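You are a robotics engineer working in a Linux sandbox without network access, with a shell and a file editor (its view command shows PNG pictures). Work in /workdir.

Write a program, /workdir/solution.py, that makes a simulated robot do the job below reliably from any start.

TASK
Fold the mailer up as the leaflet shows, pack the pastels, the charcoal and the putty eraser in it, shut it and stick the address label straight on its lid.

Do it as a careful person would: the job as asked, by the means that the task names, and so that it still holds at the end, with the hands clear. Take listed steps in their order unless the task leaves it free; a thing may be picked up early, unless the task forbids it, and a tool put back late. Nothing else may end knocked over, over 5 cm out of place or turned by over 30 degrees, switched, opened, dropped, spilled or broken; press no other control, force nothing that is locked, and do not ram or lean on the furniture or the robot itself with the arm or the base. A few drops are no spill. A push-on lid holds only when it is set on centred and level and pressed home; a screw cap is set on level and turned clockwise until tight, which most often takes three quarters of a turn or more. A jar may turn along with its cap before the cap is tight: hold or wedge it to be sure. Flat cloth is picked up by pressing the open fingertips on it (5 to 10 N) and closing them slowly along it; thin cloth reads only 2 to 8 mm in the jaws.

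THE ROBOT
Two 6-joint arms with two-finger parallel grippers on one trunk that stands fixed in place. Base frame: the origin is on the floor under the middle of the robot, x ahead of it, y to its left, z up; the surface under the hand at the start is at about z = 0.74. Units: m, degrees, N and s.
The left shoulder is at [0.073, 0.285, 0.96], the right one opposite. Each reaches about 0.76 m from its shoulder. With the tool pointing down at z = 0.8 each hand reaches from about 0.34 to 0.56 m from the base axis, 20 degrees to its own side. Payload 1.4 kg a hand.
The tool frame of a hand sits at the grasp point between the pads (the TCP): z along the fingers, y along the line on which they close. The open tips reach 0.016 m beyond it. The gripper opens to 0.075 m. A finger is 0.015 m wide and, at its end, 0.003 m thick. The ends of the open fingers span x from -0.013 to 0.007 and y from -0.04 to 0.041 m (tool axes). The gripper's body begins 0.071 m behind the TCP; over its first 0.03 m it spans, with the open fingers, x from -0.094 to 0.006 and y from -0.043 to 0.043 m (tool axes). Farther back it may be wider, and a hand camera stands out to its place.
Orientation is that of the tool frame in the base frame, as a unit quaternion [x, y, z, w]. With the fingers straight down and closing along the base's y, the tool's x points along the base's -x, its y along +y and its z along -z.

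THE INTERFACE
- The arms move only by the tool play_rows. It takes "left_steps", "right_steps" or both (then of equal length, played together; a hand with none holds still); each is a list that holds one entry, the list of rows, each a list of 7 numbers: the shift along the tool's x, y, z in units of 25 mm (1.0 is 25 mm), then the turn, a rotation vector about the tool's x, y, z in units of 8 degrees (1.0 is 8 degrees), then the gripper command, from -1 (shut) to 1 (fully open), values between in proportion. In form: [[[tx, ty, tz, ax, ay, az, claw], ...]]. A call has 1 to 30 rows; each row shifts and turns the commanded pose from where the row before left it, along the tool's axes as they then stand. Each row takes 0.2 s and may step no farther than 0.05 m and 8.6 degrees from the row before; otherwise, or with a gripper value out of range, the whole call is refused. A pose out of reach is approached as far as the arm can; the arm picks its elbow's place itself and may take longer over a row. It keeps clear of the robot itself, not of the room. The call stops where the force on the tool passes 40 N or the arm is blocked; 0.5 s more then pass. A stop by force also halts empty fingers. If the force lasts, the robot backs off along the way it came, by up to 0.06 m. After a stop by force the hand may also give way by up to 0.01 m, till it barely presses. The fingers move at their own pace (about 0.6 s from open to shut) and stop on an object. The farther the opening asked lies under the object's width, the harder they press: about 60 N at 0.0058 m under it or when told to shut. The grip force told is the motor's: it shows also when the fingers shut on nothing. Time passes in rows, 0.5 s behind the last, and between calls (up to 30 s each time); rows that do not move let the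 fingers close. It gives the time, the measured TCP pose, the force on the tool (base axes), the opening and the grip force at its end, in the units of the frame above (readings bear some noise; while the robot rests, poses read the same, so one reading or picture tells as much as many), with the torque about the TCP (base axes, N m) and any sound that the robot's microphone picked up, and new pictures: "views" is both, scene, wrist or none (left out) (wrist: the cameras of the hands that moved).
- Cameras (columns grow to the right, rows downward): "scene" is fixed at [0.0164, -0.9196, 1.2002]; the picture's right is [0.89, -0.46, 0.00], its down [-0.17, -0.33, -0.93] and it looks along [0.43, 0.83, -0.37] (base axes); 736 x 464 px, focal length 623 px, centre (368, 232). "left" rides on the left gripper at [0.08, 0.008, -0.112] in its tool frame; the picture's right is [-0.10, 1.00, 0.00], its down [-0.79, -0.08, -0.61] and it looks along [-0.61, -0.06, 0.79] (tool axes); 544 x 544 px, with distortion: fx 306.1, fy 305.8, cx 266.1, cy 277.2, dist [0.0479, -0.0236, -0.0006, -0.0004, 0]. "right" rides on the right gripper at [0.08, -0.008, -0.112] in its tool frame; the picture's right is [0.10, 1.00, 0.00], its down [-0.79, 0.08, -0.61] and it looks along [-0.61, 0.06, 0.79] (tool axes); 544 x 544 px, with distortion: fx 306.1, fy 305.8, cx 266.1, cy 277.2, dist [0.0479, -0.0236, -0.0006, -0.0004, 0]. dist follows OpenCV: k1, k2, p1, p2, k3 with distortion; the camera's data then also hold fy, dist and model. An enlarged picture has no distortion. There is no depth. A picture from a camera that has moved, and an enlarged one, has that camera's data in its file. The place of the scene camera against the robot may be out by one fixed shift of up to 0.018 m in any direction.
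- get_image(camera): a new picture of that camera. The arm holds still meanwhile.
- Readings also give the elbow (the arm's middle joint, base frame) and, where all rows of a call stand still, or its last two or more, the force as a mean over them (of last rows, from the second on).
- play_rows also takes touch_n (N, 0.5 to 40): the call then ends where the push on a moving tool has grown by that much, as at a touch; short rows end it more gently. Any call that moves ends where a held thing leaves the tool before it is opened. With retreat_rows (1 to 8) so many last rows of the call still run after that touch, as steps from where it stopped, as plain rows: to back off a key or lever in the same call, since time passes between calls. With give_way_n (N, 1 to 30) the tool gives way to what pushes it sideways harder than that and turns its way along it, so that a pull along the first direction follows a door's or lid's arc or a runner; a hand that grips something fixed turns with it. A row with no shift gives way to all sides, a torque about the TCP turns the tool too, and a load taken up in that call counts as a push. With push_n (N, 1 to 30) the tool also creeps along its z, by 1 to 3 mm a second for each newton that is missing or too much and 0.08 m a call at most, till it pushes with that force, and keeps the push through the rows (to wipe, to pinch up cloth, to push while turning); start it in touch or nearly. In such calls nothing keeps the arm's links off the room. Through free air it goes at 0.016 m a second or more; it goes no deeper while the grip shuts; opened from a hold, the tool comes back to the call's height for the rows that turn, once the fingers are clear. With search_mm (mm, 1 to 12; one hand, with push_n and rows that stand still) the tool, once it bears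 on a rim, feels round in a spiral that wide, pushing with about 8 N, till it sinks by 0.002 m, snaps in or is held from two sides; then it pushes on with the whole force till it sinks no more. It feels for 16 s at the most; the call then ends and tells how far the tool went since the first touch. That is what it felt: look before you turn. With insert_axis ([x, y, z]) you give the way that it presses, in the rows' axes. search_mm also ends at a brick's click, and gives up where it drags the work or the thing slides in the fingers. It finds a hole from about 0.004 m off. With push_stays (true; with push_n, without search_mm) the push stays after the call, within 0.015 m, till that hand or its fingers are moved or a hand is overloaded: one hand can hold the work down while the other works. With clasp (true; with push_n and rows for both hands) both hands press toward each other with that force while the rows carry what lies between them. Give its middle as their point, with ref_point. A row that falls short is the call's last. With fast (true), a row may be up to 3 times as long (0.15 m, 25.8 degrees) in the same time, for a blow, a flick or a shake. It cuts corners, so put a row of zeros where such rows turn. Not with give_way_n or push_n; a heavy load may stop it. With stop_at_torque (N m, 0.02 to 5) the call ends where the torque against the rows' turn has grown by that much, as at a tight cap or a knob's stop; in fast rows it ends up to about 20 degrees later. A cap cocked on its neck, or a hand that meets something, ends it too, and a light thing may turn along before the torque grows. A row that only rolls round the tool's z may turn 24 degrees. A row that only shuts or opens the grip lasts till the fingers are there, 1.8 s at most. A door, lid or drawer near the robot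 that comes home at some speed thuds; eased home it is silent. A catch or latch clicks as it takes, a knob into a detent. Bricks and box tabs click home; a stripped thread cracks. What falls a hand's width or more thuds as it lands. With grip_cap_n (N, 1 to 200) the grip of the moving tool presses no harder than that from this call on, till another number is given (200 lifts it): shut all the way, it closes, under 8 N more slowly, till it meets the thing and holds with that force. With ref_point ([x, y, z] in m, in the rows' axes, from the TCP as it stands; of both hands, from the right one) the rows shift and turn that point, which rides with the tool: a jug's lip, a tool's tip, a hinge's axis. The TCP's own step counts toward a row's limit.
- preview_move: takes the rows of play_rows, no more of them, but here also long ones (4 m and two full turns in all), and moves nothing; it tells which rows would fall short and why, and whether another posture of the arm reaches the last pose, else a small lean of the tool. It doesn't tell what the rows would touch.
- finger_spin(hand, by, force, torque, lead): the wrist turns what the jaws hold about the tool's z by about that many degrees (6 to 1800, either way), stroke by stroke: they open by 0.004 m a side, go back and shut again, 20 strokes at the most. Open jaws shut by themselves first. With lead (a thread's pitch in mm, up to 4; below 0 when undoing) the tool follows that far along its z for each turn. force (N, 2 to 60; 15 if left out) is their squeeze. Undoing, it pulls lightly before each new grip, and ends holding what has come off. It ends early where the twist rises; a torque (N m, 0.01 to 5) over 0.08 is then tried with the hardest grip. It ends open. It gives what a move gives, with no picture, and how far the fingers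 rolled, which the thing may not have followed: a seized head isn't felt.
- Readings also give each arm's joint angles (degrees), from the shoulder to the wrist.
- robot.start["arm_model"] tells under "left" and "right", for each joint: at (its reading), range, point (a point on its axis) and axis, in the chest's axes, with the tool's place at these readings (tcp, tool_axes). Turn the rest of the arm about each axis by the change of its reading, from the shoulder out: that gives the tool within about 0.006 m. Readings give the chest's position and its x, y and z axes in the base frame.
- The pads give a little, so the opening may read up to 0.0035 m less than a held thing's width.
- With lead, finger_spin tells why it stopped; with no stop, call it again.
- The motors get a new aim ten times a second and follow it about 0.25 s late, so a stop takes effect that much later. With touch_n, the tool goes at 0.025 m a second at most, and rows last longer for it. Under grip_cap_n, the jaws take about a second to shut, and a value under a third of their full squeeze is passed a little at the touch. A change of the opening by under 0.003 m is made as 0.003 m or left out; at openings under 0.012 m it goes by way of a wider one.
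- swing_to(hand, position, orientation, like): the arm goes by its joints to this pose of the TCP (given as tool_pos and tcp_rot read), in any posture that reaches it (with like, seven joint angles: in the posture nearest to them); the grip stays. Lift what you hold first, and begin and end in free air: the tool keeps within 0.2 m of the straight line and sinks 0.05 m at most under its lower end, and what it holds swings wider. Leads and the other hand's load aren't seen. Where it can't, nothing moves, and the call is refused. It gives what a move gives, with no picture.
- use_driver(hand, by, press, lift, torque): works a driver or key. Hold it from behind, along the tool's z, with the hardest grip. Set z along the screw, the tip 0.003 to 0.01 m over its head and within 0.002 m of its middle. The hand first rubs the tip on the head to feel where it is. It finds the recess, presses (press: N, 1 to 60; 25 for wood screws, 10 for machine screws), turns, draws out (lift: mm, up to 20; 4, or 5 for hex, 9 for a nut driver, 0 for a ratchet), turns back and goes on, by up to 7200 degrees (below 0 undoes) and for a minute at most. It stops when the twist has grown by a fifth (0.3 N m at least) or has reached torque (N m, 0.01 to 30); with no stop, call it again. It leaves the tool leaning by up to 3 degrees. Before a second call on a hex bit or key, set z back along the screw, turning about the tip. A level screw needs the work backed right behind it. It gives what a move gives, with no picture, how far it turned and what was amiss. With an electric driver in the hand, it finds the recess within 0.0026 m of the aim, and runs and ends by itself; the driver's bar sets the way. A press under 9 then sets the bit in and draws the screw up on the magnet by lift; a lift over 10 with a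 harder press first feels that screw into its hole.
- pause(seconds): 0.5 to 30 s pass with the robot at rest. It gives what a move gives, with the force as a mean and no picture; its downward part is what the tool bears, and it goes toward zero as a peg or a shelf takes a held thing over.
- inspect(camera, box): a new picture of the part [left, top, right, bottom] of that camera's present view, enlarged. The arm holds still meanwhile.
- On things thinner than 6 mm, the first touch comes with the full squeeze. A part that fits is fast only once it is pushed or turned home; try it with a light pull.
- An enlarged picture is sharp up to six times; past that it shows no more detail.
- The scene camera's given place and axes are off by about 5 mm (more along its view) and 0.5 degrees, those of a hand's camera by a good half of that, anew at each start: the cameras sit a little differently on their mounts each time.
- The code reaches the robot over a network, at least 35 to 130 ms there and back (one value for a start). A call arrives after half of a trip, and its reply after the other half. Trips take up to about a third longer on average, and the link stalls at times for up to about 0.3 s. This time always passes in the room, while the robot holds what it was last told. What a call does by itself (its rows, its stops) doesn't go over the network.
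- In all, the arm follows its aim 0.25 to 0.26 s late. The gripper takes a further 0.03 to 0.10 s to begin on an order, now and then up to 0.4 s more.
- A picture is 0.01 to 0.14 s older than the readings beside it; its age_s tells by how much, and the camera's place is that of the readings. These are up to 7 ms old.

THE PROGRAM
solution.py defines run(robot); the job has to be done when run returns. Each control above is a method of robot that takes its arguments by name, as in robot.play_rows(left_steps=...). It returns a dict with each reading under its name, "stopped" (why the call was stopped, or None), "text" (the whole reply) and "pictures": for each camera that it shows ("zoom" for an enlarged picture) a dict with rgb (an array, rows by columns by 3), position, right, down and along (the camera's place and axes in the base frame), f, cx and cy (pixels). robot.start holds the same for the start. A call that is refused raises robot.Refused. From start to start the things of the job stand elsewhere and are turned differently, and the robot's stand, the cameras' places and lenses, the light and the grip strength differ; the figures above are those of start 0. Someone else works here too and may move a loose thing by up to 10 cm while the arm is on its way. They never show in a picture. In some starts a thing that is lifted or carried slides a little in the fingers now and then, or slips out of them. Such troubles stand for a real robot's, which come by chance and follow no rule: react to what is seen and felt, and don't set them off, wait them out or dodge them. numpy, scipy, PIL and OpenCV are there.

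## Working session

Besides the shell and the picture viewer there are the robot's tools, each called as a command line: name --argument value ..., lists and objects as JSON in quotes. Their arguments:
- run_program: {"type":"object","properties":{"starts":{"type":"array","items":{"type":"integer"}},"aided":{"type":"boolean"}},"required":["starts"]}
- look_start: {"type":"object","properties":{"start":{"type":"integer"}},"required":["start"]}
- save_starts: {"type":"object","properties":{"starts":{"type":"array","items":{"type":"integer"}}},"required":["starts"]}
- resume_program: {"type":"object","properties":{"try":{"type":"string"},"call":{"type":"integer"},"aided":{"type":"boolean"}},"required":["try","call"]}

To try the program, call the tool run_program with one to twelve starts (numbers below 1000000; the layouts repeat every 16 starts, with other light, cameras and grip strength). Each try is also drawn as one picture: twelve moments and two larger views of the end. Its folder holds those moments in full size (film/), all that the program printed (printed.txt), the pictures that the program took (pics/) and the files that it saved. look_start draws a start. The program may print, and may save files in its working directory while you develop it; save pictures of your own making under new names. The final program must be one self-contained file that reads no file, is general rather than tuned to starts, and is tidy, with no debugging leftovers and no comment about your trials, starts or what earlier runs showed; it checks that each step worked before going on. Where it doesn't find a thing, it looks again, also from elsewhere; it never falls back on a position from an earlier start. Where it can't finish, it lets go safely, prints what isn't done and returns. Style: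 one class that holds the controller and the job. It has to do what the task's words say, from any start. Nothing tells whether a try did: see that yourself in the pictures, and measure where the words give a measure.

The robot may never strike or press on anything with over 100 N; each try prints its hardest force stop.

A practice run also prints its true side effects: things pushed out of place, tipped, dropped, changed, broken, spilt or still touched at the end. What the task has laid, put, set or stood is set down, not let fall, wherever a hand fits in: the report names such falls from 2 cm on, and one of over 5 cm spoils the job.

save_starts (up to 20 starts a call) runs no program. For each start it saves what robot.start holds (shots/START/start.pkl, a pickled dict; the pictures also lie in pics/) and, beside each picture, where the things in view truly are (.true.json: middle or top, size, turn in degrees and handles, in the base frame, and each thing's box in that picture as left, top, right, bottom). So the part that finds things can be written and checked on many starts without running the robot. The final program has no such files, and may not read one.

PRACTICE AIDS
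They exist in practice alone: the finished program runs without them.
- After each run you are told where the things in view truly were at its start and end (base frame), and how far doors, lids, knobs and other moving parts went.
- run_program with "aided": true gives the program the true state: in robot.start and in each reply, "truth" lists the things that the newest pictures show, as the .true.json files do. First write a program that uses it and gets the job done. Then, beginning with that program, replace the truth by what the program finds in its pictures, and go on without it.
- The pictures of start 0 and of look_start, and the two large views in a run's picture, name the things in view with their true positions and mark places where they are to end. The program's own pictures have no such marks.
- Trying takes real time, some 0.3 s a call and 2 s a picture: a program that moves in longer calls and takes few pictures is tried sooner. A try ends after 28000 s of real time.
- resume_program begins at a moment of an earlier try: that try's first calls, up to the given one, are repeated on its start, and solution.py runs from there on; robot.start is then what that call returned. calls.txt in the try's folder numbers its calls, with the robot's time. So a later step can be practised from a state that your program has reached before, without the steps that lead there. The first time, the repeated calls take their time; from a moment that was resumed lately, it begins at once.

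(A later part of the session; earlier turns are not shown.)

```bash
cd /workdir; cat dev/lid.py; cat dev/final.py; cat dev/dbg.py; grep -n "==\|step" runs/137_start191/log.txt | head -30
```

```text
    # ------------------------------------------------------------ the lid's flaps

    def bending(self, h, grip, angles, rests, weight):
        """The pose in which a hand that pinches a flap of the lid holds the creases at `angles` against their spring."""
        point, R = self.held(grip, **angles)
        creases = [self.crease(name, **angles) for name in ("back", *angles)]
        A = np.array([np.r_[np.cross(C[:3, 0], (point - C[:3, 3]) * MM), C[:3, 0]] for C in creases])
        moments = [0] + [crease_moment(name, angle, rests[name]) for name, angle in angles.items()]
        effort, slack = np.diag([100.0] * 3 + [0.5] * 3), np.diag([0.1] + [1e-4] * len(angles))
        load = np.r_[-weight * UP, 0, 0, 0]
        wrench = load + effort @ A.T @ np.linalg.solve(A @ effort @ A.T + slack, moments - A @ load)
        return self.pressing(h, point, R, wrench[:3], moment=wrench[3:])

    def between(self, **ends):
        """The states through which the creases pass on their way to these angles."""
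        begins = [self.angles[name] for name in ends]
        count = int(np.abs(np.subtract(list(ends.values()), begins)).max() / 12) + 2
        return [dict(zip(ends, k)) for k in np.linspace(begins, list(ends.values()), count)[1:]]

    def carry(self, grips, rests, lid, angle, weight=0):
        """Takes pinched flaps of the lid, and the lid by them, to these angles."""
        states = self.between(lid=lid, **{grip.panel: angle for grip in grips.values()})
        self.turning({h: [self.bending(h, grip, {name: state[name] for name in ("lid", grip.panel)},
                                       {"lid": max(rests[0], state["lid"] - 6), grip.panel: rests[1]}, weight)
                          for state in states] for h, grip in grips.items()}, states, speed=0.08, rest=1)
        self.note(list(grips)[0], 'carried')

    def fold_tuck(self):
        self.clamp("left", lean=38)
        self.park("right")
        grips = {"right": grip_on("tuck", (15, 272), (-0.6, -1), (1, 0))}
        self.pinch("right", grips["right"], 75, tuck=36)
        self.carry(grips, (self.angles["lid"], 0), -32, 112)
        self.dwell("right", 'bent')
        self.carry(grips, (-6, 68), -3, 73)
        self.release("right")
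        self.angles.update(lid=-3, tuck=TUCK_REST)
        self.side_view("right", lid=(-60, 20), tuck=(0, 120))
        require(self.angles["tuck"] > 45, "the tuck flap isn't folded")

    def squeeze_wing(self, h):
        """One finger pushes the wing round while the other comes to back the lid, and the two squeeze the fold."""
        s, name = SIDE[h], "wing" + h[0].upper()
        R = rx(-2) @ ry(s * 62) @ down(90 - 90 * s)

        def fork(wing, lid, back, off=0.0, pushing=False):
            P = panel_poses({**self.angles, "lid": lid, name: wing})[name]
            point = apply(P, np.array([s * 129, 192, -off]) * MM) / MM
            gap = np.clip(61 + back - point[1], 0, 75)
            force = P[:3, 2] * (1, wing < 90, 0) * crease_moment(name, wing) / (42 * MM) * pushing
            return self.pressing(h, point, R, force, np.array([-7.5, s * gap / 2, 16]) * MM), gap

        self.clamp(OTHER[h], lean=25 if h == "left" else 38)
        self.side_view(h, lid=(-45, 15))
        start = fork(0, self.angles["lid"], -99, off=24)[0]
        self.glide({h: shifted(start, self.mailer[:3, :3] @ (s * 55, 0, 25) * MM)}, jaws=0)
        self.move({h: start}, rest=1)
        way = [(12, self.angles["lid"], -99), (20, 6, -30), (40, 7, -15), (60, 4, 5), (78, 2, 18), (95, 0, 18), (112, 0, 10),
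               (128, 0, 3), (142, 0, 0), (155.5, 0, 0)]
        path, gaps = zip(*(fork(*row, pushing=True) for row in way))
        self.turning({h: path}, [{name: wing, "lid": lid} for wing, lid, _ in way], jaws=list(gaps), speed=0.04, rest=2)
        self.dwell(h, 'squeezed')
        way = [(135, 0, 3), (115, 0, 8), (95, 0, 12), (75, 0, 12)]
        path, gaps = zip(*(fork(*row) for row in way))
        self.turning({h: path}, [{name: max(wing, 92), "lid": lid} for wing, lid, _ in way], jaws=list(gaps), speed=0.06)
        self.move({h: shifted(self.goal[h], self.mailer[:3, :3] @ (s * 60, 0, 20) * MM)})
        self.note(h, 'free')
        self.park(h)
        self.side_view(h, lid=(-30, 15), **{name: (0, 120)})

    def fold_wing(self, h):
        name = "wing" + h[0].upper()
        self.squeeze_wing(h)
        if self.angles[name] < 85.5:
            self.squeeze_wing(h)
        require(self.angles[name] > 76, f"the lid's {h} wing isn't folded in")

    def spot(self, panel, place, off=0.0, **angles):
        """A place (mm) on a panel's outer face, and the way into the panel there."""
        P = panel_poses({**self.angles, **angles})[panel]
        return apply(P, np.array([*place, -3 - off]) * MM) / MM, P[:3, 2]

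    def tuck_in(self):
        """One hand presses the lid down while the other bends the tuck flap in behind the front wall."""
        on_lid, tuck_spot, rest = rx(-6) @ ry(-35) @ down(180), (-7, 284), TUCK_REST

        def on_tuck(lid):
            return rx(np.interp(lid, (-15, 45), (20, 50))) @ ry(25) @ down(0)

        def lever(lid):
            return np.interp(lid, (18, 42), (55, 45))

        def bending(tuck):
            return PANELS["tuck"].stiffness * (tuck - rest) / (40 * MM)

        def pusher(lid, tuck):
            point, normal = self.spot("tuck", tuck_spot, 3, lid=lid, tuck=tuck)
            return self.pressing("right", point, on_tuck(lid), normal * bending(tuck))

        def backer(lid, tuck):
            point, normal = self.spot("lid", (7, 130 + lever(lid)), lid=lid)
            moment = 0.33 - bending(tuck) * (30 + 114 * np.cos(np.radians(tuck))) * MM
            return self.pressing("left", point, on_lid, normal * moment / (lever(lid) * MM))

        def bend(lid, tuck, harder=0.0):
            states = self.between(lid=lid, tuck=tuck)
            self.turning({"left": [shifted(backer(**state), -harder * MM * UP) for state in states],
                          "right": [pusher(**state) for state in states]}, states, speed=0.03, rest=2)
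            self.note("left", 'tuck%d' % lid)
            self.note("right", 'tuck')

        self.angles["tuck"] = rest
        if self.angles["lid"] < 35 and not self.at_home(24):
            self.clamp("right" if yaw_of(self.mailer) > -92 else "left")
        self.release(*HANDS)
        self.side_view("right", lid=(-30, 70))
        lid = self.angles["lid"]
        self.glide({"right": self.at(self.spot("tuck", tuck_spot, 30)[0] + (30, -10, 25), on_tuck(lid))}, jaws=0)
        self.move({"right": [self.at(self.spot("tuck", tuck_spot, off)[0], on_tuck(lid)) for off in (25, 6)]}, speed=0.08, rest=1)
        states = self.between(lid=max(18, lid + 4), tuck=rest + 8)
        self.turning({"right": [pusher(**state) for state in states]}, states, speed=0.05, rest=1)
        self.note("right", 'lowered')
        over = self.spot("lid", (7, 130 + lever(self.angles["lid"])), 18)[0]
        self.glide({"left": self.at(over + (-110, 0, 50), on_lid)}, jaws=0)
        self.move({"left": self.at(over, on_lid)}, rest=1)
        self.move({"left": backer(**states[-1])}, speed=0.04, rest=1)
        self.note("left", 'backed')
        bend(42, rest + 14)
        self.locate("right", lid=(10, 70))
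        if self.angles["lid"] < 31:
            self.let_go()
            self.angles["tuck"] = rest
            self.look_again(["lid"])
            for h in HANDS:
                self.fold_wing(h)
            raise Unfinished("a wing has caught on the mailer's side")
        bend(43, 110)
        for harder in (0, 4, 8):
            bend(66, 109, harder)
            before = self.mailer
            self.locate("left", lid=(20, 85))
            require((inv(before) @ self.mailer)[1, 3] > -25 * MM, "the mailer has slid from under the lid's finger")
            if self.angles["lid"] > 64:
                break
        require(self.angles["lid"] > 62, "the tuck flap doesn't go in")
        bend(68, 102, harder)
        self.move({"right": self.hand("right") @ pose((0, 0, -20 * MM)),
                   "left": self.pressing("left", self.tip("left"), on_lid, -11 * UP)}, speed=0.04)
        self.note("left", 'tucked')
        self.move({"right": self.at((10, -75, 140), on_tuck(0))})

    def shut(self):
        if self.angles["lid"] < 72:
            self.tuck_in()
        R, states = rx(27) @ ry(25) @ down(0), [dict(lid=lid, tuck=171 - 0.9 * lid) for lid in (66, 75, 85, 90)]
        self.glide({"right": self.at((0, -25, 135), R)}, jaws=0)
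        self.turning({"right": [self.pressing("right", self.spot("lid", (-7, 222), **state)[0], R, -5 * UP) for state in states]},
                     states, speed=0.05)
        self.note("right", 'down')
        self.move({"right": self.pressing("right", self.tip("right"), R, -18 * UP)}, speed=0.04)
        self.dwell("right", 'home', 30)
        self.lift_off(*(h for h in HANDS if self.tip(h)[2] < 150), height=150)
        self.park("left")
        self.angles.update(lid=91.5, tuck=88, wingL=92, wingR=92)
        self.side_view("right", lid=(0, 95))
        require(self.angles["lid"] > 84.5, "the lid doesn't stay shut")
        self.lock(back=90.5, lid=91, tuck=88, wingL=92, wingR=92)
"builds the clean solution.py from the dev sources"
import re, ast
src=''.join(open(f'/workdir/dev/{n}.py').read() for n in 'geo art prints ctl fold lid fin'.split())
def sub(a,b):
    global src
    assert src.count(a)==1,(src.count(a),a); src=src.replace(a,b)
src=re.sub(r'(?m)^ *self\.(note|seen|say|sighted|starting|troubled)\(.*\)\n','',src)
sub('''    def dwell(self, h, tag, seconds=20):
''','''    def dwell(self, seconds=20):
        """Holds still while a fold sets."""
''')
src=re.sub(r"self\.dwell\([^,()]+, '\w+'(?:, )?",'self.dwell(',src)
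sub('''share=share,
                           T=state(x)[0], good=dict(zip(PANELS, good)), shown=dict(zip(PANELS, due)))''','share=share)')
sub(': {np.round(q)}','')
sub('def run(self, first=0):','def run(self):')
sub('range(first, len(self.steps()))','range(len(self.steps()))')
src='''"""Folds a flat mailer blank into a box, packs three things in it, shuts it and sticks the address label on its lid.

The hands' cameras first look at the flat blank from many postures, which tells where the soft arms truly are. From then
on a model of the mailer's panels is fitted to the pictures, to guide each fold and to check it. A step that has not had
its effect is taken up again after a new look.
"""
'''+src.rstrip()+'''


def run(robot):
    Job(robot).run()
'''
tree=ast.parse(src)
words=re.findall(r'\w+',src)
for n in ast.walk(tree):
    if isinstance(n,ast.FunctionDef):
        if words.count(n.name)<2 and not n.name.startswith('__'): print('unused def',n.name)
        loads={x.id for x in ast.walk(n) if isinstance(x,ast.Name) and isinstance(x.ctx,ast.Load)}
        stores={x.id for x in ast.walk(n) if isinstance(x,ast.Name) and isinstance(x.ctx,ast.Store)}|{a.arg for a in n.args.args}
        if stores-loads-{'_','self'}: print('unused in',n.name,stores-loads-{'_','self'})
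for n in tree.body:
    if isinstance(n,ast.Assign):
        for x in ast.walk(n.targets[0]):
            if isinstance(x,ast.Name) and words.count(x.id)<2: print('unused const',x.id)
for i,l in enumerate(src.split('\n'),1):
    if len(l)>132: print('long',i,len(l))
open('/workdir/solution.py','w').write(src); print(src.count('\n'),'lines')

import pickle, os, time, traceback, glob
np.set_printoptions(precision=3, suppress=True, linewidth=200)
LOG=open('log.txt','w')
def log(*a): print(*a,file=LOG,flush=True)
SHORT={'front wall':'front','back wall':'back','lid':'lid','tuck flap':'tuck'}
for _s,_t in(('left','L'),('right','R')):
    for _a,_b in(('front ear','fear'),('back ear','bear'),('outer wall','outer'),('wall top','top'),('inner wall','inner'),('lid wing','wing')): SHORT[f'{_s} {_a}']=_b+_t
def fm(v,n=1): return ','.join(f'{x:.{n}f}' for x in v)
WATCH={}; LAST=[99,99]; SNAP={}; PEEK={}; STEP={}; STOP=[]
class Counted:
    def __init__(s,robot,n=0): s.r=robot; s.n=n; s.start=robot.start; s.Refused=robot.Refused; s.truth=robot.start.get('truth',[])
    def __getattr__(s,k):
        def f(**kw):
            s.n+=1
            r=getattr(s.r,k)(**kw)
            if 'truth' in r: s.truth=r['truth']
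            for t in s.truth:
                n=SHORT.get(t['name'][7:])
                if n in WATCH and 'now' in t and abs(t['now']-WATCH[n])>0.9:
                    WATCH[n]=t['now']; log('   ~',s.n,n,t['now'],'<'.join(f.name for f in traceback.extract_stack()[::-1][2:5]))
            if k!='preview_move':
                ex=[l for l in r['text'].split('\n') if not l.startswith(('left_','right_','chest','t:','left joints','right joints','taken')) and 'times; it has' not in l and 'stops so far' not in l and l.strip()]
                if ex or r['stopped']: log('   #',s.n,k,r['stopped'] or '',' | '.join(ex)[:260])
            elif 'short' in r['text']: log('   #',s.n,'preview',r['text'][-230:].replace('\n',' '))
            return r
        return f
class Dbg(Job):
    def ck(s,tag):
        d={k:v for k,v in s.__dict__.items() if k!='robot' and not callable(v)}; d['reply']={k:v for k,v in s.reply.items() if k!='pictures'}
        pickle.dump((s.robot.n,d),open(f'ck_{tag}.pkl','wb'))
    def note(s,h,tag,local=(0,0,TIP)):
        s.show(h,tag,local); s.ck('c%d'%s.robot.n)
        if tag in PEEK:
            for g in HANDS:
                v=s.look(g); s.seen(v,fit_mailer(v,s.mailer,s.angles,PEEK[tag],['wingL','wingR']),PEEK[tag])
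        if tag in SNAP: s.snap(*SNAP.pop(tag))
        if tag in STOP: raise SystemError(tag)
    def starting(s,i,name):
        log('=====',i,name,'call',s.robot.n,'t',s.reply['t'],time.strftime('%H:%M:%S')); s.ck(str(i))
        if i>=LAST[0]: raise SystemError('last')
    def troubled(s,e):
        log(s.robot.n,'TROUBLE',str(e)[:160],[f"{f.name}:{f.lineno}" for f in traceback.extract_tb(e.__traceback__)][1:]); LAST[1]-=1
        if LAST[1]<0: raise SystemError('troubles')
    def say(s,*a): log(s.robot.n,*a)
    def sighted(s,name,T,score):
        t=thing(s,name); log(s.robot.n,'SIGHT',name,'%.2f'%score,fm([*T[:2,3]*1000,yaw_of(T)],0),t and 'true '+fm([*np.array(t['centre'])*1000,t['yaw'],t['tilt']],0))
    def seen(s,view,fit,doubt):
        tr=s.ang(); m=s.tm()
        d=dict(view.__dict__); d.pop('votes',0)
        pickle.dump(dict(view={k:(v.astype('f2') if k in('colour','chroma','teal','grey') else v) for k,v in d.items()},mailer=s.mailer,angles=dict(s.angles),doubt=doubt,true=tr,tm=m),open(f'view_{s.robot.n:03d}.pkl','wb'))
        if not fit: log(s.robot.n,'SEE',view.hand[0],'no fit'); return
        mv=inv(s.mailer)@fit.mailer; e=inv(s.tpose())@fit.mailer if m else np.eye(4)
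        log(s.robot.n,'SEE',view.hand[0],'%.2f/%d'%(fit.share,sum(fit.shown.values())),'mv',fm([*mv[:2,3]*1000,yaw_of(mv)]),'err',fm([*e[:2,3]*1000,yaw_of(e)],0),' '.join(f"{k}={v:.0f}"+(f"({tr[k]:.0f})" if k in tr and abs(tr[k]-v)>2 else '') for k,v in fit.angles.items() if k in doubt or (k in tr and abs(tr[k]-v)>3)))
    def turning(s,paths,states,**o):
        n=STEP.get(len(states),0)
        if not n: return Job.turning(s,paths,states,**o)
        for i in range(0,len(states),n):
            Job.turning(s,{h:p[i:i+n] for h,p in paths.items()},states[i:i+n],**{k:(v[i:i+n] if isinstance(v,list) else v) for k,v in o.items()})
            h=list(paths)[0]; s.note(h,'st%d'%(i//n),(0,SIDE[h]*s.gap(h)/2,TIP))
            if 'st%d'%(i//n) in STOP: raise Unfinished('stop')
    def tpose(s):
        m=s.tm(); return flat_pose(m['centre'][0],m['centre'][1],m['yaw'])
    def follow(s):
        "truth-aided update of mailer pose and angles"
        s.take(s.robot.play_rows(left_steps=[[[0,0,0,0,0,0,s.opening['left']/37.5-1]]],views='scene'))
        T=s.tpose()
        if 'off' not in s.__dict__: s.off=s.mailer@inv(T)
        s.mailer=s.off@T; s.angles.update(s.ang())
    def ang(s):
        return {SHORT[t['name'][7:]]:t['now'] for t in s.robot.truth if 'moves' in t and t['name'][7:] in SHORT}
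    def tm(s):
        for t in s.robot.truth:
            if t['name']=='mailer': return t
    def mm(s,m):
        if not m: return ''
        t=f"M({m['centre'][0]},{m['centre'][1]},{m['centre'][2]},{m['yaw']},t{m['tilt']}) "
        if t==s.__dict__.get('_m'): return ''
        s._m=t; return t
    def tr(s):
        m=s.tm(); old=s.__dict__.setdefault('_a',{}); new={k:v for k,v in sorted(s.ang().items()) if abs(v-old.get(k,0))>0.7}; old.update(new)
        return s.mm(m)+' '.join(f'{k}={v:.0f}' for k,v in new.items())
    def show(s,h,tag='',local=(0,0,TIP)):
        T=s.hand(h); M=inv(s.mailer); p=apply(M@T,local)*1000; g=apply(M@s.goal[h],local)*1000
        log(s.robot.n,tag,h[0],'p',fm(p),'d',fm(g-p,0),'F',fm(M[:3,:3]@s.force(h),0),'g%.0f'%(s.gap(h)*1000),s.tr())
    def snap(s,at=(0,0,0.04),w=0.16):
        sc=s.scene; v=apply(s.mailer,at)-sc['position']; z=v@sc['along']; c=np.array([v@sc['right'],v@sc['down']])/z*sc['f']+[sc['cx'],sc['cy']]; k=w*sc['f']/z
        s.robot.inspect(camera='scene',box=[int(max(0,c[0]-k*1.58)),int(max(0,c[1]-k)),int(min(736,c[0]+k*1.58)),int(min(464,c[1]+k))]); log(s.robot.n,'snap',s.tr())
def begin(robot,ck=None):
    if ck is None:
        j=Dbg(Counted(robot)); j.scene={k:v for k,v in robot.start['pictures']['scene'].items() if k!='rgb'}; return j
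    n,d=pickle.load(open(sorted(glob.glob(f'/workdir/runs/{ck[0]}*/ck_{ck[1]}.pkl'),key=len)[0],'rb')); j=Dbg.__new__(Dbg); j.carrier=None; j.adrift=set(); j.__dict__.update(d); j.robot=Counted(robot,n); return j
def run(robot):
    try: exp(robot)
    except Exception as e: log("EXC",repr(e)[:200],[f"{f.name}:{f.lineno}" for f in traceback.extract_tb(e.__traceback__)][1:])
def ori(az,tx=0,ty=0):
    "mailer-frame orientation: camera side toward azimuth az, then top leaned by tx toward +x, ty toward +y"
    z=-unit([np.tan(np.radians(tx)),np.tan(np.radians(ty)),1]); ax=np.cross((0,0,-1),z); n=np.linalg.norm(ax)
    R=aim((0,0,-1),(np.cos(np.radians(az)),np.sin(np.radians(az)),0))
    return (turn(ax/n,np.degrees(np.arcsin(n))) if n>1e-9 else np.eye(3))@R
def wz(j,h,local=POINT,w=50):
    c=apply(inv(j.mount[h]),local); u,v=c[:2]/c[2]*306+(266,277)
    j.robot.inspect(camera=h,box=[int(max(0,u-w)),int(max(0,v-w)),int(min(544,u+w)),int(min(544,v+w))])
def cheat(j):
    m=j.tm(); j.mailer=flat_pose(m['centre'][0],m['centre'][1],m['yaw'])
def cs(t): return np.cos(np.radians(t)),np.sin(np.radians(t))
def refind(j,h):
    v=j.look(h); T,H,share=fit_blank(v,j.mailer); T=v.T@T; j.mailer=flat_pose(T[0,3],T[1,3],yaw_of(T)); log('refind %.2f'%share,fm(T[:3,3]*1000),'%.1f'%yaw_of(T),j.tr())
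def thing(j,name):
    for t in j.robot.truth:
        if t['name']==name: return t
def lab(j,tag,name='label'):
    t=thing(j,name); log(j.robot.n,tag,t and {k:v for k,v in t.items() if k not in('name','box')})
def preview(j,h,Ts):
    q,m=any_inverse(j.chain[h],j.errors[h],Ts[0])
    if m<1: return 'ik'
    qs=list(np.linspace(j.aimed[h],q,11)[1:])
    for T in Ts[1:]: qs.append(inverse(j.chain[h],j.errors[h],T,qs[-1])[0])
    t=j.robot.r.preview_move(**{h+'_steps':[j.rows(h,qs,[40]*len(qs))]})['text']
    return t

def resume(robot,*ck):
    j=begin(robot,ck); j.robot.truth=robot.start.get('truth',[]); return j
def auto(robot,pattern):
    "resume from the checkpoint that matches robot.start"
    best=None
    for f in glob.glob('/workdir/runs/'+pattern):
        r=pickle.load(open(f,'rb'))[1]['reply']
        e=sum(np.abs(np.subtract(r[h+'_joint angles'],robot.start[h+'_joint angles'])).sum() for h in HANDS)+abs(r['t']-robot.start['t'])
        if best is None or e<best[0]: best=e,f
    log('auto',best); f=best[1]
    return resume(robot,f.split('/')[3],os.path.basename(f)[3:-4])
1:===== 0 find the mailer call 0 t 0.0 22:07:05
13:===== 1 lay the blank square call 26 t 68.0 22:08:07
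35:===== 2 fold up the front wall call 85 t 158.6 22:10:03
60:===== 3 fold in one front ear call 156 t 352.0 22:14:41
69:===== 4 fold in the other front ear call 174 t 406.9 22:16:54
78:===== 5 fold up the back wall call 194 t 467.9 22:18:59
94:===== 6 roll in one side call 231 t 578.7 22:23:29
129:===== 7 roll in the other side call 310 t 768.0 22:31:26
244:===== 8 set the mailer ready call 441 t 1113.3 22:47:07
258:===== 9 pack the charcoal call 452 t 1141.4 22:47:44
```

```bash
cd /workdir; sed -n 118,300p runs/137_start191/log.txt | cut -c1-220
```

```text
286 raised l p -190.0,-8.4,89.8 d 2,0,0 F 1,0,2 g49 innerL=21 outerL=34 topL=1
288 inserted l p -154.6,-23.0,40.3 d 3,1,-1 F -2,-0,3 g36 
290 pinched l p -154.1,-23.7,37.9 d 3,4,-0 F -6,0,6 g2 M(0.349,0.025,0.741,-92.0,t0) back=90 innerL=4 lid=-29 outerL=31 topL=22
291 creased l p -141.3,-18.6,143.9 d 1,-3,1 F 0,-0,-1 g48 M(0.349,0.025,0.742,-92.0,t0) innerL=15 outerL=33 topL=43
293 forked l p -79.7,-7.5,19.5 d -4,0,-3 F -1,-2,2 g32 M(0.349,0.025,0.741,-92.0,t0) bearL=90 fearL=90 front=91 innerL=58 outerL=90 topL=98
295 squeezed l p -91.4,-7.0,13.8 d -4,-1,-2 F 2,-0,4 g9 innerL=110 topL=70
297 slid l p -91.8,-9.6,12.0 d -13,-19,-9 F 0,-2,18 g9 innerL=103 topL=78
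   # 298 play_rows  heard: click, click
298 slid l p -92.9,-12.0,8.2 d -16,-27,-10 F 3,1,17 g9 innerL=100 topL=80
303 pressed l p -95.5,-8.5,69.4 d 7,-19,-13 F -0,0,25 g0 M(0.348,0.026,0.741,-92.0,t0) innerL=92 topL=88
310 SEE l 0.85/316 mv 2.9,4.4,1.5 err 3,-4,0 lid=-21(-23)
===== 7 roll in the other side call 310 t 768.0 22:31:26
314 pinched l p -45.3,-59.5,49.5 d 0,-0,-2 F -2,-3,1 g3 M(0.348,0.027,0.742,-91.0,t0) lid=-23 topL=87
319 clamped l p -40.3,-63.2,47.4 d -23,-17,-10 F -2,2,14 g3 M(0.335,0.065,0.746,-96.0,t5) front=90
321 SEE r 0.69/239 mv 6.5,-10.8,-0.7 err 2,-20,1 front=86(90) lid=-19(-23) bearR=-5
323 behind r p 134.4,86.0,41.6 d -0,1,-2 F 1,-0,2 g0 M(0.335,0.066,0.746,-95.0,t4) bearR=-6 outerR=1
324 miss -9 r p 63.5,36.9,48.1 d 2,0,-3 F 2,-3,2 g0 bearR=26
325 bent r p 64.4,36.6,47.6 d 1,0,-3 F 3,-2,2 g0 M(0.335,0.066,0.745,-95.0,t4) 
327 let go r p 132.3,17.4,90.2 d 5,-6,-4 F -2,1,-1 g0 M(0.335,0.067,0.745,-95.0,t4) 
330 SEE r 0.63/258 mv -2.0,7.3,0.7 err -1,-13,2 front=86(90) lid=-17(-23) fearR=81(85) bearR=29
332 behind r p 140.0,58.9,41.4 d 1,2,-2 F 2,-1,3 g0 M(0.335,0.067,0.745,-94.0,t4) 
333 miss -2 r p 67.3,31.9,47.0 d 2,1,-2 F 3,-2,2 g0 M(0.338,0.071,0.744,-92.0,t2) bearR=27 front=89 wingR=9
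334 bent r p 68.6,31.5,46.3 d 2,1,-1 F 3,-3,2 g0 
336 let go r p 134.6,14.9,87.6 d 2,-4,-2 F -2,2,-2 g0 
339 SEE r 0.51/249 mv -3.3,2.6,0.1 err -5,-11,1 lid=-15(-18) fearR=80(85) bearR=27 wingR=0(9)
339 TROUBLE an ear isn't folded in ['side:1552', 'back_ear:1458', 'fold_ear:1344', 'require:708']
342 SEE r 0.62/232 mv -1.6,0.7,-2.1 err -7,-11,-1 fearR=80(85) outerR=6 innerR=-5 wingR=0(9)
344 SEE r 0.64/226 mv -1.3,1.0,-0.4 err -8,-10,-2 fearR=79(85) bearR=23 wingR=0(9)
346 behind r p 139.5,63.2,40.9 d 1,3,-1 F 1,-0,4 g0 
347 miss -3 r p 68.6,33.5,42.7 d -3,3,2 F 6,-3,2 g0 bearR=145 wingR=126
348 bent r p 68.4,33.6,42.7 d -2,3,2 F 5,-3,2 g0 M(0.338,0.072,0.744,-92.0,t2) wingR=125
350 let go r p 132.3,17.6,89.7 d 5,-7,-4 F -2,1,-2 g0 M(0.338,0.072,0.743,-92.0,t2) bearR=86 front=88 wingR=74
353 SEE r 0.67/279 mv 3.1,-0.7,0.6 err -5,-10,-1 fearR=81(85) bearR=85 wingR=0(74)
356 clamped l p -45.6,-66.0,46.1 d -18,-15,-10 F -3,2,21 g3 M(0.373,0.07,0.745,-90.0,t4) front=91 lid=-21
360 SEE r 0.87/140 mv -1.8,-4.5,-0.2 err -2,-11,-0 front=86(90) fearR=74(85)
365 touch r p 247.2,-8.9,-1.3 d -2,2,-2 F 1,1,5 g74 M(0.373,0.07,0.742,-90.0,t0) front=87 outerR=-0
366 down r p 251.3,-14.9,-5.9 d 29,-17,-4 F 1,-1,25 g74 
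368 pinned r p 181.9,-16.0,-6.8 d 28,-17,-12 F 2,-2,26 g68 innerR=1
369 lifted r p 180.8,-15.1,-4.3 d 20,-17,-10 F 1,-1,26 g67 innerR=8
   # 370 play_rows stopped in row 14 (right hand): the arm was blocked; the commanded pose is now the measured one the right forearm leant on something, up to 39 N | hardest press of base, trunk or arm so far: 34 N | sto
370 TROUBLE stopped in row 14 (right hand): the arm was blocked; the commanded pose is now the measured one ['side:1565', 'side_wall:1523', 'raise_side:1474', 'pry:1116', 'turning:2119', 'turning:1166', 'move:828', 'afte
   # 371 play_rows  the right forearm leant on something, up to 18 N | hardest press of base, trunk or arm so far: 34 N
   # 372 play_rows  the right forearm leant on something, up to 4 N | hardest press of base, trunk or arm so far: 34 N
   # 373 play_rows  hardest press of base, trunk or arm so far: 34 N
   # 374 play_rows  hardest press of base, trunk or arm so far: 34 N
   # 375 swing_to  hardest press of base, trunk or arm so far: 34 N
   # 376 play_rows  hardest press of base, trunk or arm so far: 34 N
377 SEE r 0.71/274 mv -1.6,0.5,0.9 err -1,-9,-0 fearR=79(85) outerR=1 innerR=11 wingR=0(79)
   # 378 play_rows  hardest press of base, trunk or arm so far: 34 N
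   # 379 play_rows  hardest press of base, trunk or arm so far: 34 N
   # 380 play_rows  hardest press of base, trunk or arm so far: 34 N
380 clamped l p -47.6,-64.5,45.1 d -15,-16,-8 F -1,-0,22 g3 M(0.336,0.071,0.745,-95.0,t3) back=88 front=89 lid=-3 wingR=79
   # 381 play_rows  hardest press of base, trunk or arm so far: 34 N
382 SEE r 0.74/259 mv -2.6,-3.3,-0.7 err -1,-13,0 fearR=79(85) wingR=0(79)
   # 383 play_rows  hardest press of base, trunk or arm so far: 34 N
   # 384 play_rows  hardest press of base, trunk or arm so far: 34 N
   # 385 play_rows  hardest press of base, trunk or arm so far: 34 N
385 clamped l p -45.8,-67.6,44.3 d -17,-13,-8 F -0,0,21 g3 M(0.373,0.069,0.746,-90.0,t4) front=91
   # 386 play_rows  hardest press of base, trunk or arm so far: 34 N
   # 387 play_rows  hardest press of base, trunk or arm so far: 34 N
388 SEE r 0.85/184 mv 2.1,-9.2,-0.3 err 1,-16,-0 front=86(91) innerR=13 wingR=0(79)
   # 389 play_rows  hardest press of base, trunk or arm so far: 34 N
   # 390 play_rows  hardest press of base, trunk or arm so far: 34 N
   # 391 play_rows  hardest press of base, trunk or arm so far: 34 N
391 behind r p 214.3,-8.4,7.0 d -3,1,-1 F 2,-2,2 g72 M(0.373,0.069,0.745,-90.0,t4) innerR=13
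   # 392 play_rows  hardest press of base, trunk or arm so far: 34 N
   # 393 play_rows  hardest press of base, trunk or arm so far: 34 N
393 raised r p 191.2,-9.1,87.5 d -3,1,3 F 0,2,1 g49 M(0.373,0.069,0.742,-90.0,t0) front=87 innerR=16 outerR=35 topR=1
   # 394 play_rows  hardest press of base, trunk or arm so far: 34 N
   # 395 play_rows  hardest press of base, trunk or arm so far: 34 N
395 inserted r p 152.8,-23.6,40.8 d -1,2,-2 F 0,-1,2 g36 
   # 396 play_rows  hardest press of base, trunk or arm so far: 34 N
   # 397 play_rows  hardest press of base, trunk or arm so far: 34 N
397 pinched r p 153.1,-23.8,38.8 d -2,3,-2 F 4,-2,5 g2 innerR=0 outerR=34 topR=22
   # 398 play_rows stopped in row 12 (right hand): the arm was blocked; the commanded pose is now the measured one the right forearm leant on something, up to 17 N | hardest press of base, trunk or arm so far: 34 N | sto
398 TROUBLE stopped in row 12 (right hand): the arm was blocked; the commanded pose is now the measured one ['side:1565', 'side_wall:1524', 'crease_side:1496', 'trace:1467', 'turning:2119', 'turning:1166', 'move:828', 'a
   # 399 play_rows  hardest press of base, trunk or arm so far: 34 N
   # 400 play_rows  hardest press of base, trunk or arm so far: 34 N
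   # 401 play_rows  hardest press of base, trunk or arm so far: 34 N
   # 402 play_rows  hardest press of base, trunk or arm so far: 34 N
   # 403 swing_to  hardest press of base, trunk or arm so far: 34 N
   # 404 play_rows  hardest press of base, trunk or arm so far: 34 N
   # 405 play_rows  hardest press of base, trunk or arm so far: 34 N
   # 406 play_rows  hardest press of base, trunk or arm so far: 34 N
   # 407 swing_to  hardest press of base, trunk or arm so far: 34 N
   # 408 play_rows  hardest press of base, trunk or arm so far: 34 N
409 SEE r 0.62/323 mv -5.3,2.0,0.3 err -1,-9,-1 outerR=36(33) topR=0(50) innerR=61(11) wingR=0(79)
   # 410 play_rows  hardest press of base, trunk or arm so far: 34 N
   # 411 play_rows  hardest press of base, trunk or arm so far: 34 N
   # 412 play_rows  hardest press of base, trunk or arm so far: 34 N
   # 413 play_rows  hardest press of base, trunk or arm so far: 34 N
413 pinched l p -44.0,-61.1,48.4 d -1,1,-1 F -3,-4,4 g3 M(0.372,0.07,0.741,-89.0,t0) front=89 lid=-2
   # 414 play_rows  hardest press of base, trunk or arm so far: 34 N
   # 415 play_rows  hardest press of base, trunk or arm so far: 34 N
   # 416 play_rows  hardest press of base, trunk or arm so far: 34 N
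   # 417 play_rows  hardest press of base, trunk or arm so far: 34 N
417 clamped l p -46.8,-62.1,45.9 d -16,-18,-8 F 0,0,20 g3 M(0.339,0.07,0.745,-94.0,t4) 
   # 418 play_rows  hardest press of base, trunk or arm so far: 34 N
419 SEE r 0.56/280 mv -1.7,-6.3,1.5 err -1,-19,1 front=86(89) innerR=61(11) wingR=0(79)
   # 420 play_rows  hardest press of base, trunk or arm so far: 34 N
   # 421 play_rows  hardest press of base, trunk or arm so far: 34 N
   # 422 play_rows  hardest press of base, trunk or arm so far: 34 N
422 clamped l p -44.7,-67.8,46.1 d -19,-13,-10 F -4,0,22 g3 M(0.371,0.069,0.745,-90.0,t3) front=91 innerR=11
   # 423 play_rows  hardest press of base, trunk or arm so far: 34 N
   # 424 play_rows  hardest press of base, trunk or arm so far: 34 N
   # 425 play_rows  hardest press of base, trunk or arm so far: 34 N
425 forked r p 83.9,-6.7,18.6 d -0,-1,-2 F -0,-1,2 g33 M(0.371,0.069,0.742,-90.0,t0) bearR=90 fearR=90 front=88 innerR=57 outerR=90 topR=99
   # 426 play_rows  hardest press of base, trunk or arm so far: 34 N
   # 427 play_rows  hardest press of base, trunk or arm so far: 34 N
427 squeezed r p 95.3,-7.3,13.4 d 1,-1,-1 F 1,-2,3 g8 M(0.371,0.07,0.741,-89.0,t0) innerR=109 topR=71
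   # 428 play_rows  hardest press of base, trunk or arm so far: 34 N
   # 429 play_rows  heard: click, click | hardest press of base, trunk or arm so far: 34 N
429 slid r p 95.8,-9.2,10.5 d 12,-15,-11 F 3,-4,18 g9 innerR=100 topR=80
   # 430 play_rows  hardest press of base, trunk or arm so far: 34 N
   # 431 play_rows  hardest press of base, trunk or arm so far: 34 N
   # 432 play_rows  hardest press of base, trunk or arm so far: 34 N
   # 433 play_rows  hardest press of base, trunk or arm so far: 34 N
   # 434 play_rows  hardest press of base, trunk or arm so far: 34 N
   # 435 play_rows  hardest press of base, trunk or arm so far: 34 N
   # 436 play_rows  hardest press of base, trunk or arm so far: 34 N
   # 437 play_rows  hardest press of base, trunk or arm so far: 34 N
437 pressed r p 97.4,-5.0,67.6 d -6,-16,-16 F 0,-1,24 g0 M(0.381,0.069,0.742,-84.0,t0) back=89 front=89 innerR=90 lid=0 outerR=90 topR=90 wingR=94
   # 438 play_rows  hardest press of base, trunk or arm so far: 34 N
   # 439 play_rows  hardest press of base, trunk or arm so far: 34 N
   # 440 play_rows  hardest press of base, trunk or arm so far: 34 N
441 SEE r 0.74/380 mv 1.3,5.6,5.6 err -3,-9,0 lid=25(0) topR=86(90) innerR=93(90) wingR=0(94)
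===== 8 set the mailer ready call 441 t 1113.3 22:47:07
   # 442 play_rows  hardest press of base, trunk or arm so far: 34 N
   # 443 play_rows  hardest press of base, trunk or arm so far: 34 N
   # 444 play_rows  hardest press of base, trunk or arm so far: 34 N
   # 445 play_rows  hardest press of base, trunk or arm so far: 34 N
445 pinched l p -45.3,-60.4,48.4 d 0,1,-1 F -1,1,2 g3 
   # 446 play_rows  hardest press of base, trunk or arm so far: 34 N
   # 447 play_rows  hardest press of base, trunk or arm so far: 34 N
447 clamped l p -46.0,-62.2,45.9 d -20,-13,-12 F 0,-1,21 g3 M(0.398,-0.005,0.742,-90.0,t0) 
   # 448 play_rows  hardest press of base, trunk or arm so far: 34 N
   # 449 play_rows  hardest press of base, trunk or arm so far: 34 N
   # 450 play_rows  hardest press of base, trunk or arm so far: 34 N
   # 451 play_rows  hardest press of base, trunk or arm so far: 34 N
452 SEE r 0.67/294 mv 2.6,0.7,0.1 err -1,-7,0 lid=25(-0) topR=86(90) innerR=93(90) wingR=0(94)
===== 9 pack the charcoal call 452 t 1141.4 22:47:44
   # 453 play_rows  hardest press of base, trunk or arm so far: 34 N
454 SIGHT charcoal 0.78 309,-342,91 true 309,-342,756,-90,0
   # 456 play_rows  hardest press of base, trunk or arm so far: 34 N
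457 SIGHT pastels 0.94 374,-339,-84 true 384,-338,757,-84,0
   # 458 play_rows  hardest press of base, trunk or arm so far: 34 N
459 SIGHT putty eraser 0.95 237,-357,-78 true 245,-356,756,-79,0
   # 460 play_rows  hardest press of base, trunk or arm so far: 34 N
   # 461 play_rows  hardest press of base, trunk or arm so far: 34 N
462 SIGHT charcoal 0.79 312,-343,91 true 309,-342,756,-90,0
   # 463 play_rows  hardest press of base, trunk or arm so far: 34 N
   # 464 play_rows  hardest press of base, trunk or arm so far: 34 N
   # 465 play_rows  hardest press of base, trunk or arm so far: 34 N
   # 466 play_rows  hardest press of base, trunk or arm so far: 34 N
   # 467 play_rows  hardest press of base, trunk or arm so far: 34 N
   # 468 play_rows  hardest press of base, trunk or arm so far: 34 N
   # 469 play_rows  hardest press of base, trunk or arm so far: 34 N
469 gripped r p 331.0,-76.1,7.8 d 2,-1,0 F 0,-0,-0 g32 M(0.398,-0.004,0.741,-90.0,t0) topR=90
   # 470 play_rows  hardest press of base, trunk or arm so far: 34 N
   # 471 play_rows  hardest press of base, trunk or arm so far: 34 N
   # 472 play_rows  hardest press of base, trunk or arm so far: 34 N
   # 473 play_rows  hardest press of base, trunk or arm so far: 34 N
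473 over r p 8.4,3.6,104.7 d 1,-1,-0 F 5,-6,1 g32 M(0.413,0.095,0.741,-84.0,t0) wingR=114
   # 474 play_rows  hardest press of base, trunk or arm so far: 34 N
   # 475 play_rows  hardest press of base, trunk or arm so far: 34 N
   # 476 play_rows  hardest press of base, trunk or arm so far: 34 N
   # 477 play_rows  hardest press of base, trunk or arm so far: 34 N
   # 478 play_rows  hardest press of base, trunk or arm so far: 34 N
478 set r p 10.5,3.9,1.3 d 0,2,-1 F 3,-4,3 g32 M(0.44,0.157,0.741,-90.0,t0) wingR=95
   # 479 play_rows  hardest press of base, trunk or arm so far: 34 N
   # 480 play_rows  hardest press of base, trunk or arm so far: 34 N
   # 481 play_rows  hardest press of base, trunk or arm so far: 34 N
482 SEE r 0.61/195 mv -159.6,39.0,0.3 err -0,-10,0 lid=18 wingR=0(95)
482 TROUBLE the right hand can't reach [0.43  0.144 0.907]: [ 51.  65.  27.  83.  86. -20.] ['pack:1857', 'glide:864', 'posture:790']
   # 483 play_rows  hardest press of base, trunk or arm so far: 34 N
   # 484 play_rows  hardest press of base, trunk or arm so far: 34 N
485 SEE r 0.61/271 mv -2.0,4.1,-0.1 err -2,-6,0 lid=10(2) topR=86(89) wingR=0(95)
   # 486 play_rows  hardest press of base, trunk or arm so far: 34 N
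487 SIGHT charcoal 0.51 500,-605,158 true 402,-6,748,90,0
   # 488 play_rows  hardest press of base, trunk or arm so far: 34 N
489 SIGHT charcoal 0.52 298,-538,0 true 402,-6,748,90,0
   # 490 play_rows  hardest press of base, trunk or arm so far: 34 N
491 SIGHT charcoal 0.53 403,-480,96 true 402,-6,748,90,0
```

```bash
cd /workdir; for d in runs/137_start*/; do echo $d; awk '/===== 7/{f=1} f{print; n++} n>=11{exit}' $d/log.txt | grep -E "clamped|SEE|bent" | cut -c1-200; done
```

```text
runs/137_start180/
276 clamped l p -47.2,-65.3,45.0 d -11,-14,-7 F 1,1,20 g2 M(0.379,0.122,0.745,-93.0,t4) 
278 SEE r 0.72/232 mv -0.3,-11.8,0.7 err 5,-20,-0 front=86(90) lid=-20(-24) bearR=-6
282 bent r p 66.5,33.8,43.5 d -1,3,1 F 3,-3,2 g0 M(0.379,0.123,0.744,-93.0,t3) front=90
287 SEE r 0.72/260 mv -4.1,7.7,0.5 err 2,-13,1 front=86(90) lid=-19(-24) fearR=78(83) bearR=83
291 SEE r 0.89/117 mv 0.0,-1.6,-1.0 err 2,-15,-1 front=86(90) fearR=71(83)
runs/137_start181/
runs/137_start182/
269 clamped l p -45.4,-66.2,46.7 d -12,-12,-8 F 1,1,21 g3 M(0.371,0.122,0.744,-94.0,t3) 
271 SEE r 0.71/269 mv -1.2,-10.8,-0.0 err -2,-12,-0 front=86(89) fearR=81(84) bearR=-10
275 bent r p 64.0,34.8,45.6 d 1,2,-0 F 3,-2,2 g0 
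280 SEE r 0.74/268 mv -0.4,3.8,1.0 err -2,-8,1 front=86(89) fearR=78(84) bearR=84
284 SEE r 0.96/119 mv -1.1,-0.2,-0.6 err -3,-8,0 front=86(89) fearR=73(84)
runs/137_start183/
270 clamped r p 43.1,-63.8,45.4 d 21,-14,-9 F -4,1,15 g3 M(0.367,-0.054,0.745,-88.0,t3) 
272 SEE l 0.77/226 mv -6.9,-14.3,0.9 err 7,-11,-1 front=86(89) bearL=-6
276 bent l p -63.4,34.5,45.6 d -2,2,-1 F -3,-4,2 g0 
281 SEE l 0.67/262 mv 1.3,6.7,-0.7 err 9,-5,-2 front=86(89) lid=-17(-22) fearL=78(83) bearL=85
285 SEE l 0.90/118 mv 1.0,0.6,1.0 err 9,-4,-1 front=86(89) fearL=70(83)
runs/137_start184/
227 clamped l p -47.8,-62.6,47.7 d -7,-8,-8 F 0,-0,22 g3 M(0.356,0.121,0.744,-93.0,t3) 
229 SEE r 0.71/267 mv 0.3,-10.0,0.6 err 2,4,-0 bearR=-9
233 bent r p 65.0,34.0,46.1 d -0,3,-1 F 4,-3,2 g0 M(0.357,0.121,0.744,-93.0,t3) 
238 SEE r 0.73/273 mv 0.9,5.6,0.9 err 4,9,0 fearR=78(82) bearR=83
242 SEE r 0.95/121 mv -4.3,0.3,-0.9 err -1,10,-0 fearR=73(82)
runs/137_start185/
264 clamped l p -46.2,-66.1,45.9 d -14,-14,-9 F 0,0,22 g3 M(0.378,0.071,0.745,-93.0,t3) front=90
266 SEE r 0.74/255 mv 0.8,-11.8,0.3 err 1,-19,-1 front=86(90) bearR=-8
270 bent r p 67.2,35.2,45.4 d -2,2,-1 F 3,-3,2 g0 M(0.378,0.07,0.744,-93.0,t2) front=90
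275 SEE r 0.70/270 mv 0.1,2.4,0.8 err 0,-17,0 front=86(90) fearR=80(84) bearR=82
279 SEE r 0.94/114 mv -1.1,2.8,-0.9 err -1,-14,-1 front=86(90) fearR=74(84)
runs/137_start186/
260 clamped l p -39.8,-61.5,48.1 d -24,-17,-12 F -3,-0,13 g3 M(0.338,0.014,0.745,-95.0,t4) 
262 SEE r 0.73/252 mv 7.0,-10.2,-1.4 err -0,-15,-0 lid=-22(-25) bearR=-10
266 bent r p 64.5,37.2,47.5 d 1,-0,-3 F 3,-2,2 g0 M(0.337,0.015,0.745,-95.0,t3) 
271 SEE r 0.67/259 mv -0.7,6.3,0.6 err -1,-7,1 lid=-21(-25) fearR=84(87) bearR=27
runs/137_start187/
274 clamped l p -38.2,-64.4,46.5 d -20,-12,-9 F -2,1,16 g3 M(0.364,0.062,0.745,-94.0,t3) 
276 SEE r 0.72/262 mv 9.2,-11.7,-1.4 err 6,-6,-1 front=86(89) bearR=-9
280 bent r p 64.2,38.3,46.6 d 2,-2,-2 F 2,-3,2 g0 M(0.363,0.062,0.744,-94.0,t3) 
285 SEE r 0.65/255 mv -2.0,5.1,0.7 err 4,1,-0 lid=-21(-24) fearR=80(85) bearR=32
runs/137_start188/
288 clamped l p -43.8,-64.6,45.9 d -17,-16,-8 F 1,1,19 g3 M(0.336,0.068,0.745,-94.0,t3) 
290 SEE r 0.67/255 mv 1.8,-11.1,0.4 err 4,-18,0 front=86(89) lid=-21(-24) bearR=-8
294 bent r p 66.3,35.3,45.4 d -1,1,-0 F 3,-3,1 g0 M(0.336,0.068,0.745,-94.0,t3) 
299 SEE r 0.72/264 mv -3.0,6.8,0.7 err 1,-11,1 front=86(89) lid=-20(-24) fearR=81(85) bearR=84
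302 clamped l p -46.3,-65.2,44.9 d -15,-16,-8 F -1,1,21 g3 M(0.375,0.071,0.746,-90.0,t4) front=90
306 SEE r 0.52/119 mv -1.5,-3.8,0.7 err 4,-10,1 front=86(90)
runs/137_start189/
249 clamped l p -39.7,-64.7,46.4 d -20,-8,-9 F -2,1,18 g3 M(0.359,0.061,0.745,-95.0,t4) 
251 SEE r 0.72/230 mv 10.2,-15.2,-1.3 err -0,-4,-0 front=86(90) lid=-20(-24) bearR=-6
255 bent r p 66.9,35.8,45.4 d -1,1,-0 F 3,-3,2 g0 M(0.359,0.062,0.744,-95.0,t2) 
260 SEE r 0.71/262 mv -2.4,7.7,0.8 err -2,4,1 front=86(89) lid=-20(-24) fearR=80(84) bearR=84
263 clamped l p -43.9,-62.9,45.9 d -17,-10,-8 F -2,-1,23 g3 M(0.363,0.065,0.745,-91.0,t3) 
267 SEE r 0.86/114 mv 4.4,-6.1,-1.4 err -1,1,-0 front=86(89)
runs/137_start190/
254 clamped l p -43.8,-65.4,47.2 d -15,-11,-9 F 2,-0,21 g3 M(0.367,0.12,0.745,-94.0,t4) 
256 SEE r 0.61/257 mv 4.6,-14.0,0.8 err -3,-11,1 front=86(90) lid=-19(-23) bearR=-5
260 bent r p 65.0,34.7,46.9 d -0,2,-1 F 4,-3,1 g0 
265 SEE r 0.67/268 mv -3.6,4.7,0.3 err -6,-7,1 front=86(89) lid=-19(-22) bearR=84
269 SEE r 0.90/127 mv -2.5,2.0,-0.9 err -9,-5,0 front=86(89) fearR=72(82)
runs/137_start191/
319 clamped l p -40.3,-63.2,47.4 d -23,-17,-10 F -2,2,14 g3 M(0.335,0.065,0.746,-96.0,t5) front=90
321 SEE r 0.69/239 mv 6.5,-10.8,-0.7 err 2,-20,1 front=86(90) lid=-19(-23) bearR=-5
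325 bent r p 64.4,36.6,47.6 d 1,0,-3 F 3,-2,2 g0 M(0.335,0.066,0.745,-95.0,t4) 
330 SEE r 0.63/258 mv -2.0,7.3,0.7 err -1,-13,2 front=86(90) lid=-17(-23) fearR=81(85) bearR=29
```

```bash
cd /workdir; ls bak | tr '\n' ' '; for b in bak/dev_*; do echo -n "$b: "; grep -h "self.clamp(g" $b/fold.py | tr -s ' ' | tr '\n' ';'; echo; done
```

```text
dev_062 dev_065 dev_066 dev_073 dev_078 dev_085 dev_093 dev_095 dev_100 dev_104 dev_113 dev_117 dev_122 dev_137 final_104.py final_124.py final_137.py bak/dev_062: 
bak/dev_065: 
bak/dev_066:  self.clamp(g); self.clamp(g); self.clamp(g);
bak/dev_073:  self.clamp(g); self.clamp(g); self.clamp(g);
bak/dev_078:  self.clamp(g); self.clamp(g); self.clamp(g);
bak/dev_085:  self.clamp(g); self.clamp(g); self.clamp(g);
bak/dev_093:  self.clamp(g); self.clamp(g, front=86); self.clamp(g, front=86);
bak/dev_095:  self.clamp(g, front=92); self.clamp(g, front=86); self.clamp(g, front=86);
bak/dev_100:  self.clamp(g, front=92); self.clamp(g, front=86); self.clamp(g, front=86);
bak/dev_104:  self.clamp(g, front=92); self.clamp(g, front=86); self.clamp(g, front=86);
bak/dev_113:  self.clamp(g, front=92); self.clamp(g, front=86); self.clamp(g, front=86);
bak/dev_117:  self.clamp(g, front=92); self.clamp(g, front=86); self.clamp(g, front=86);
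bak/dev_122:  self.clamp(g, front=92); self.clamp(g, front=86); self.clamp(g, front=86);
bak/dev_137:  self.clamp(g, front=92); self.clamp(g, front=86); self.clamp(g, front=86);
```

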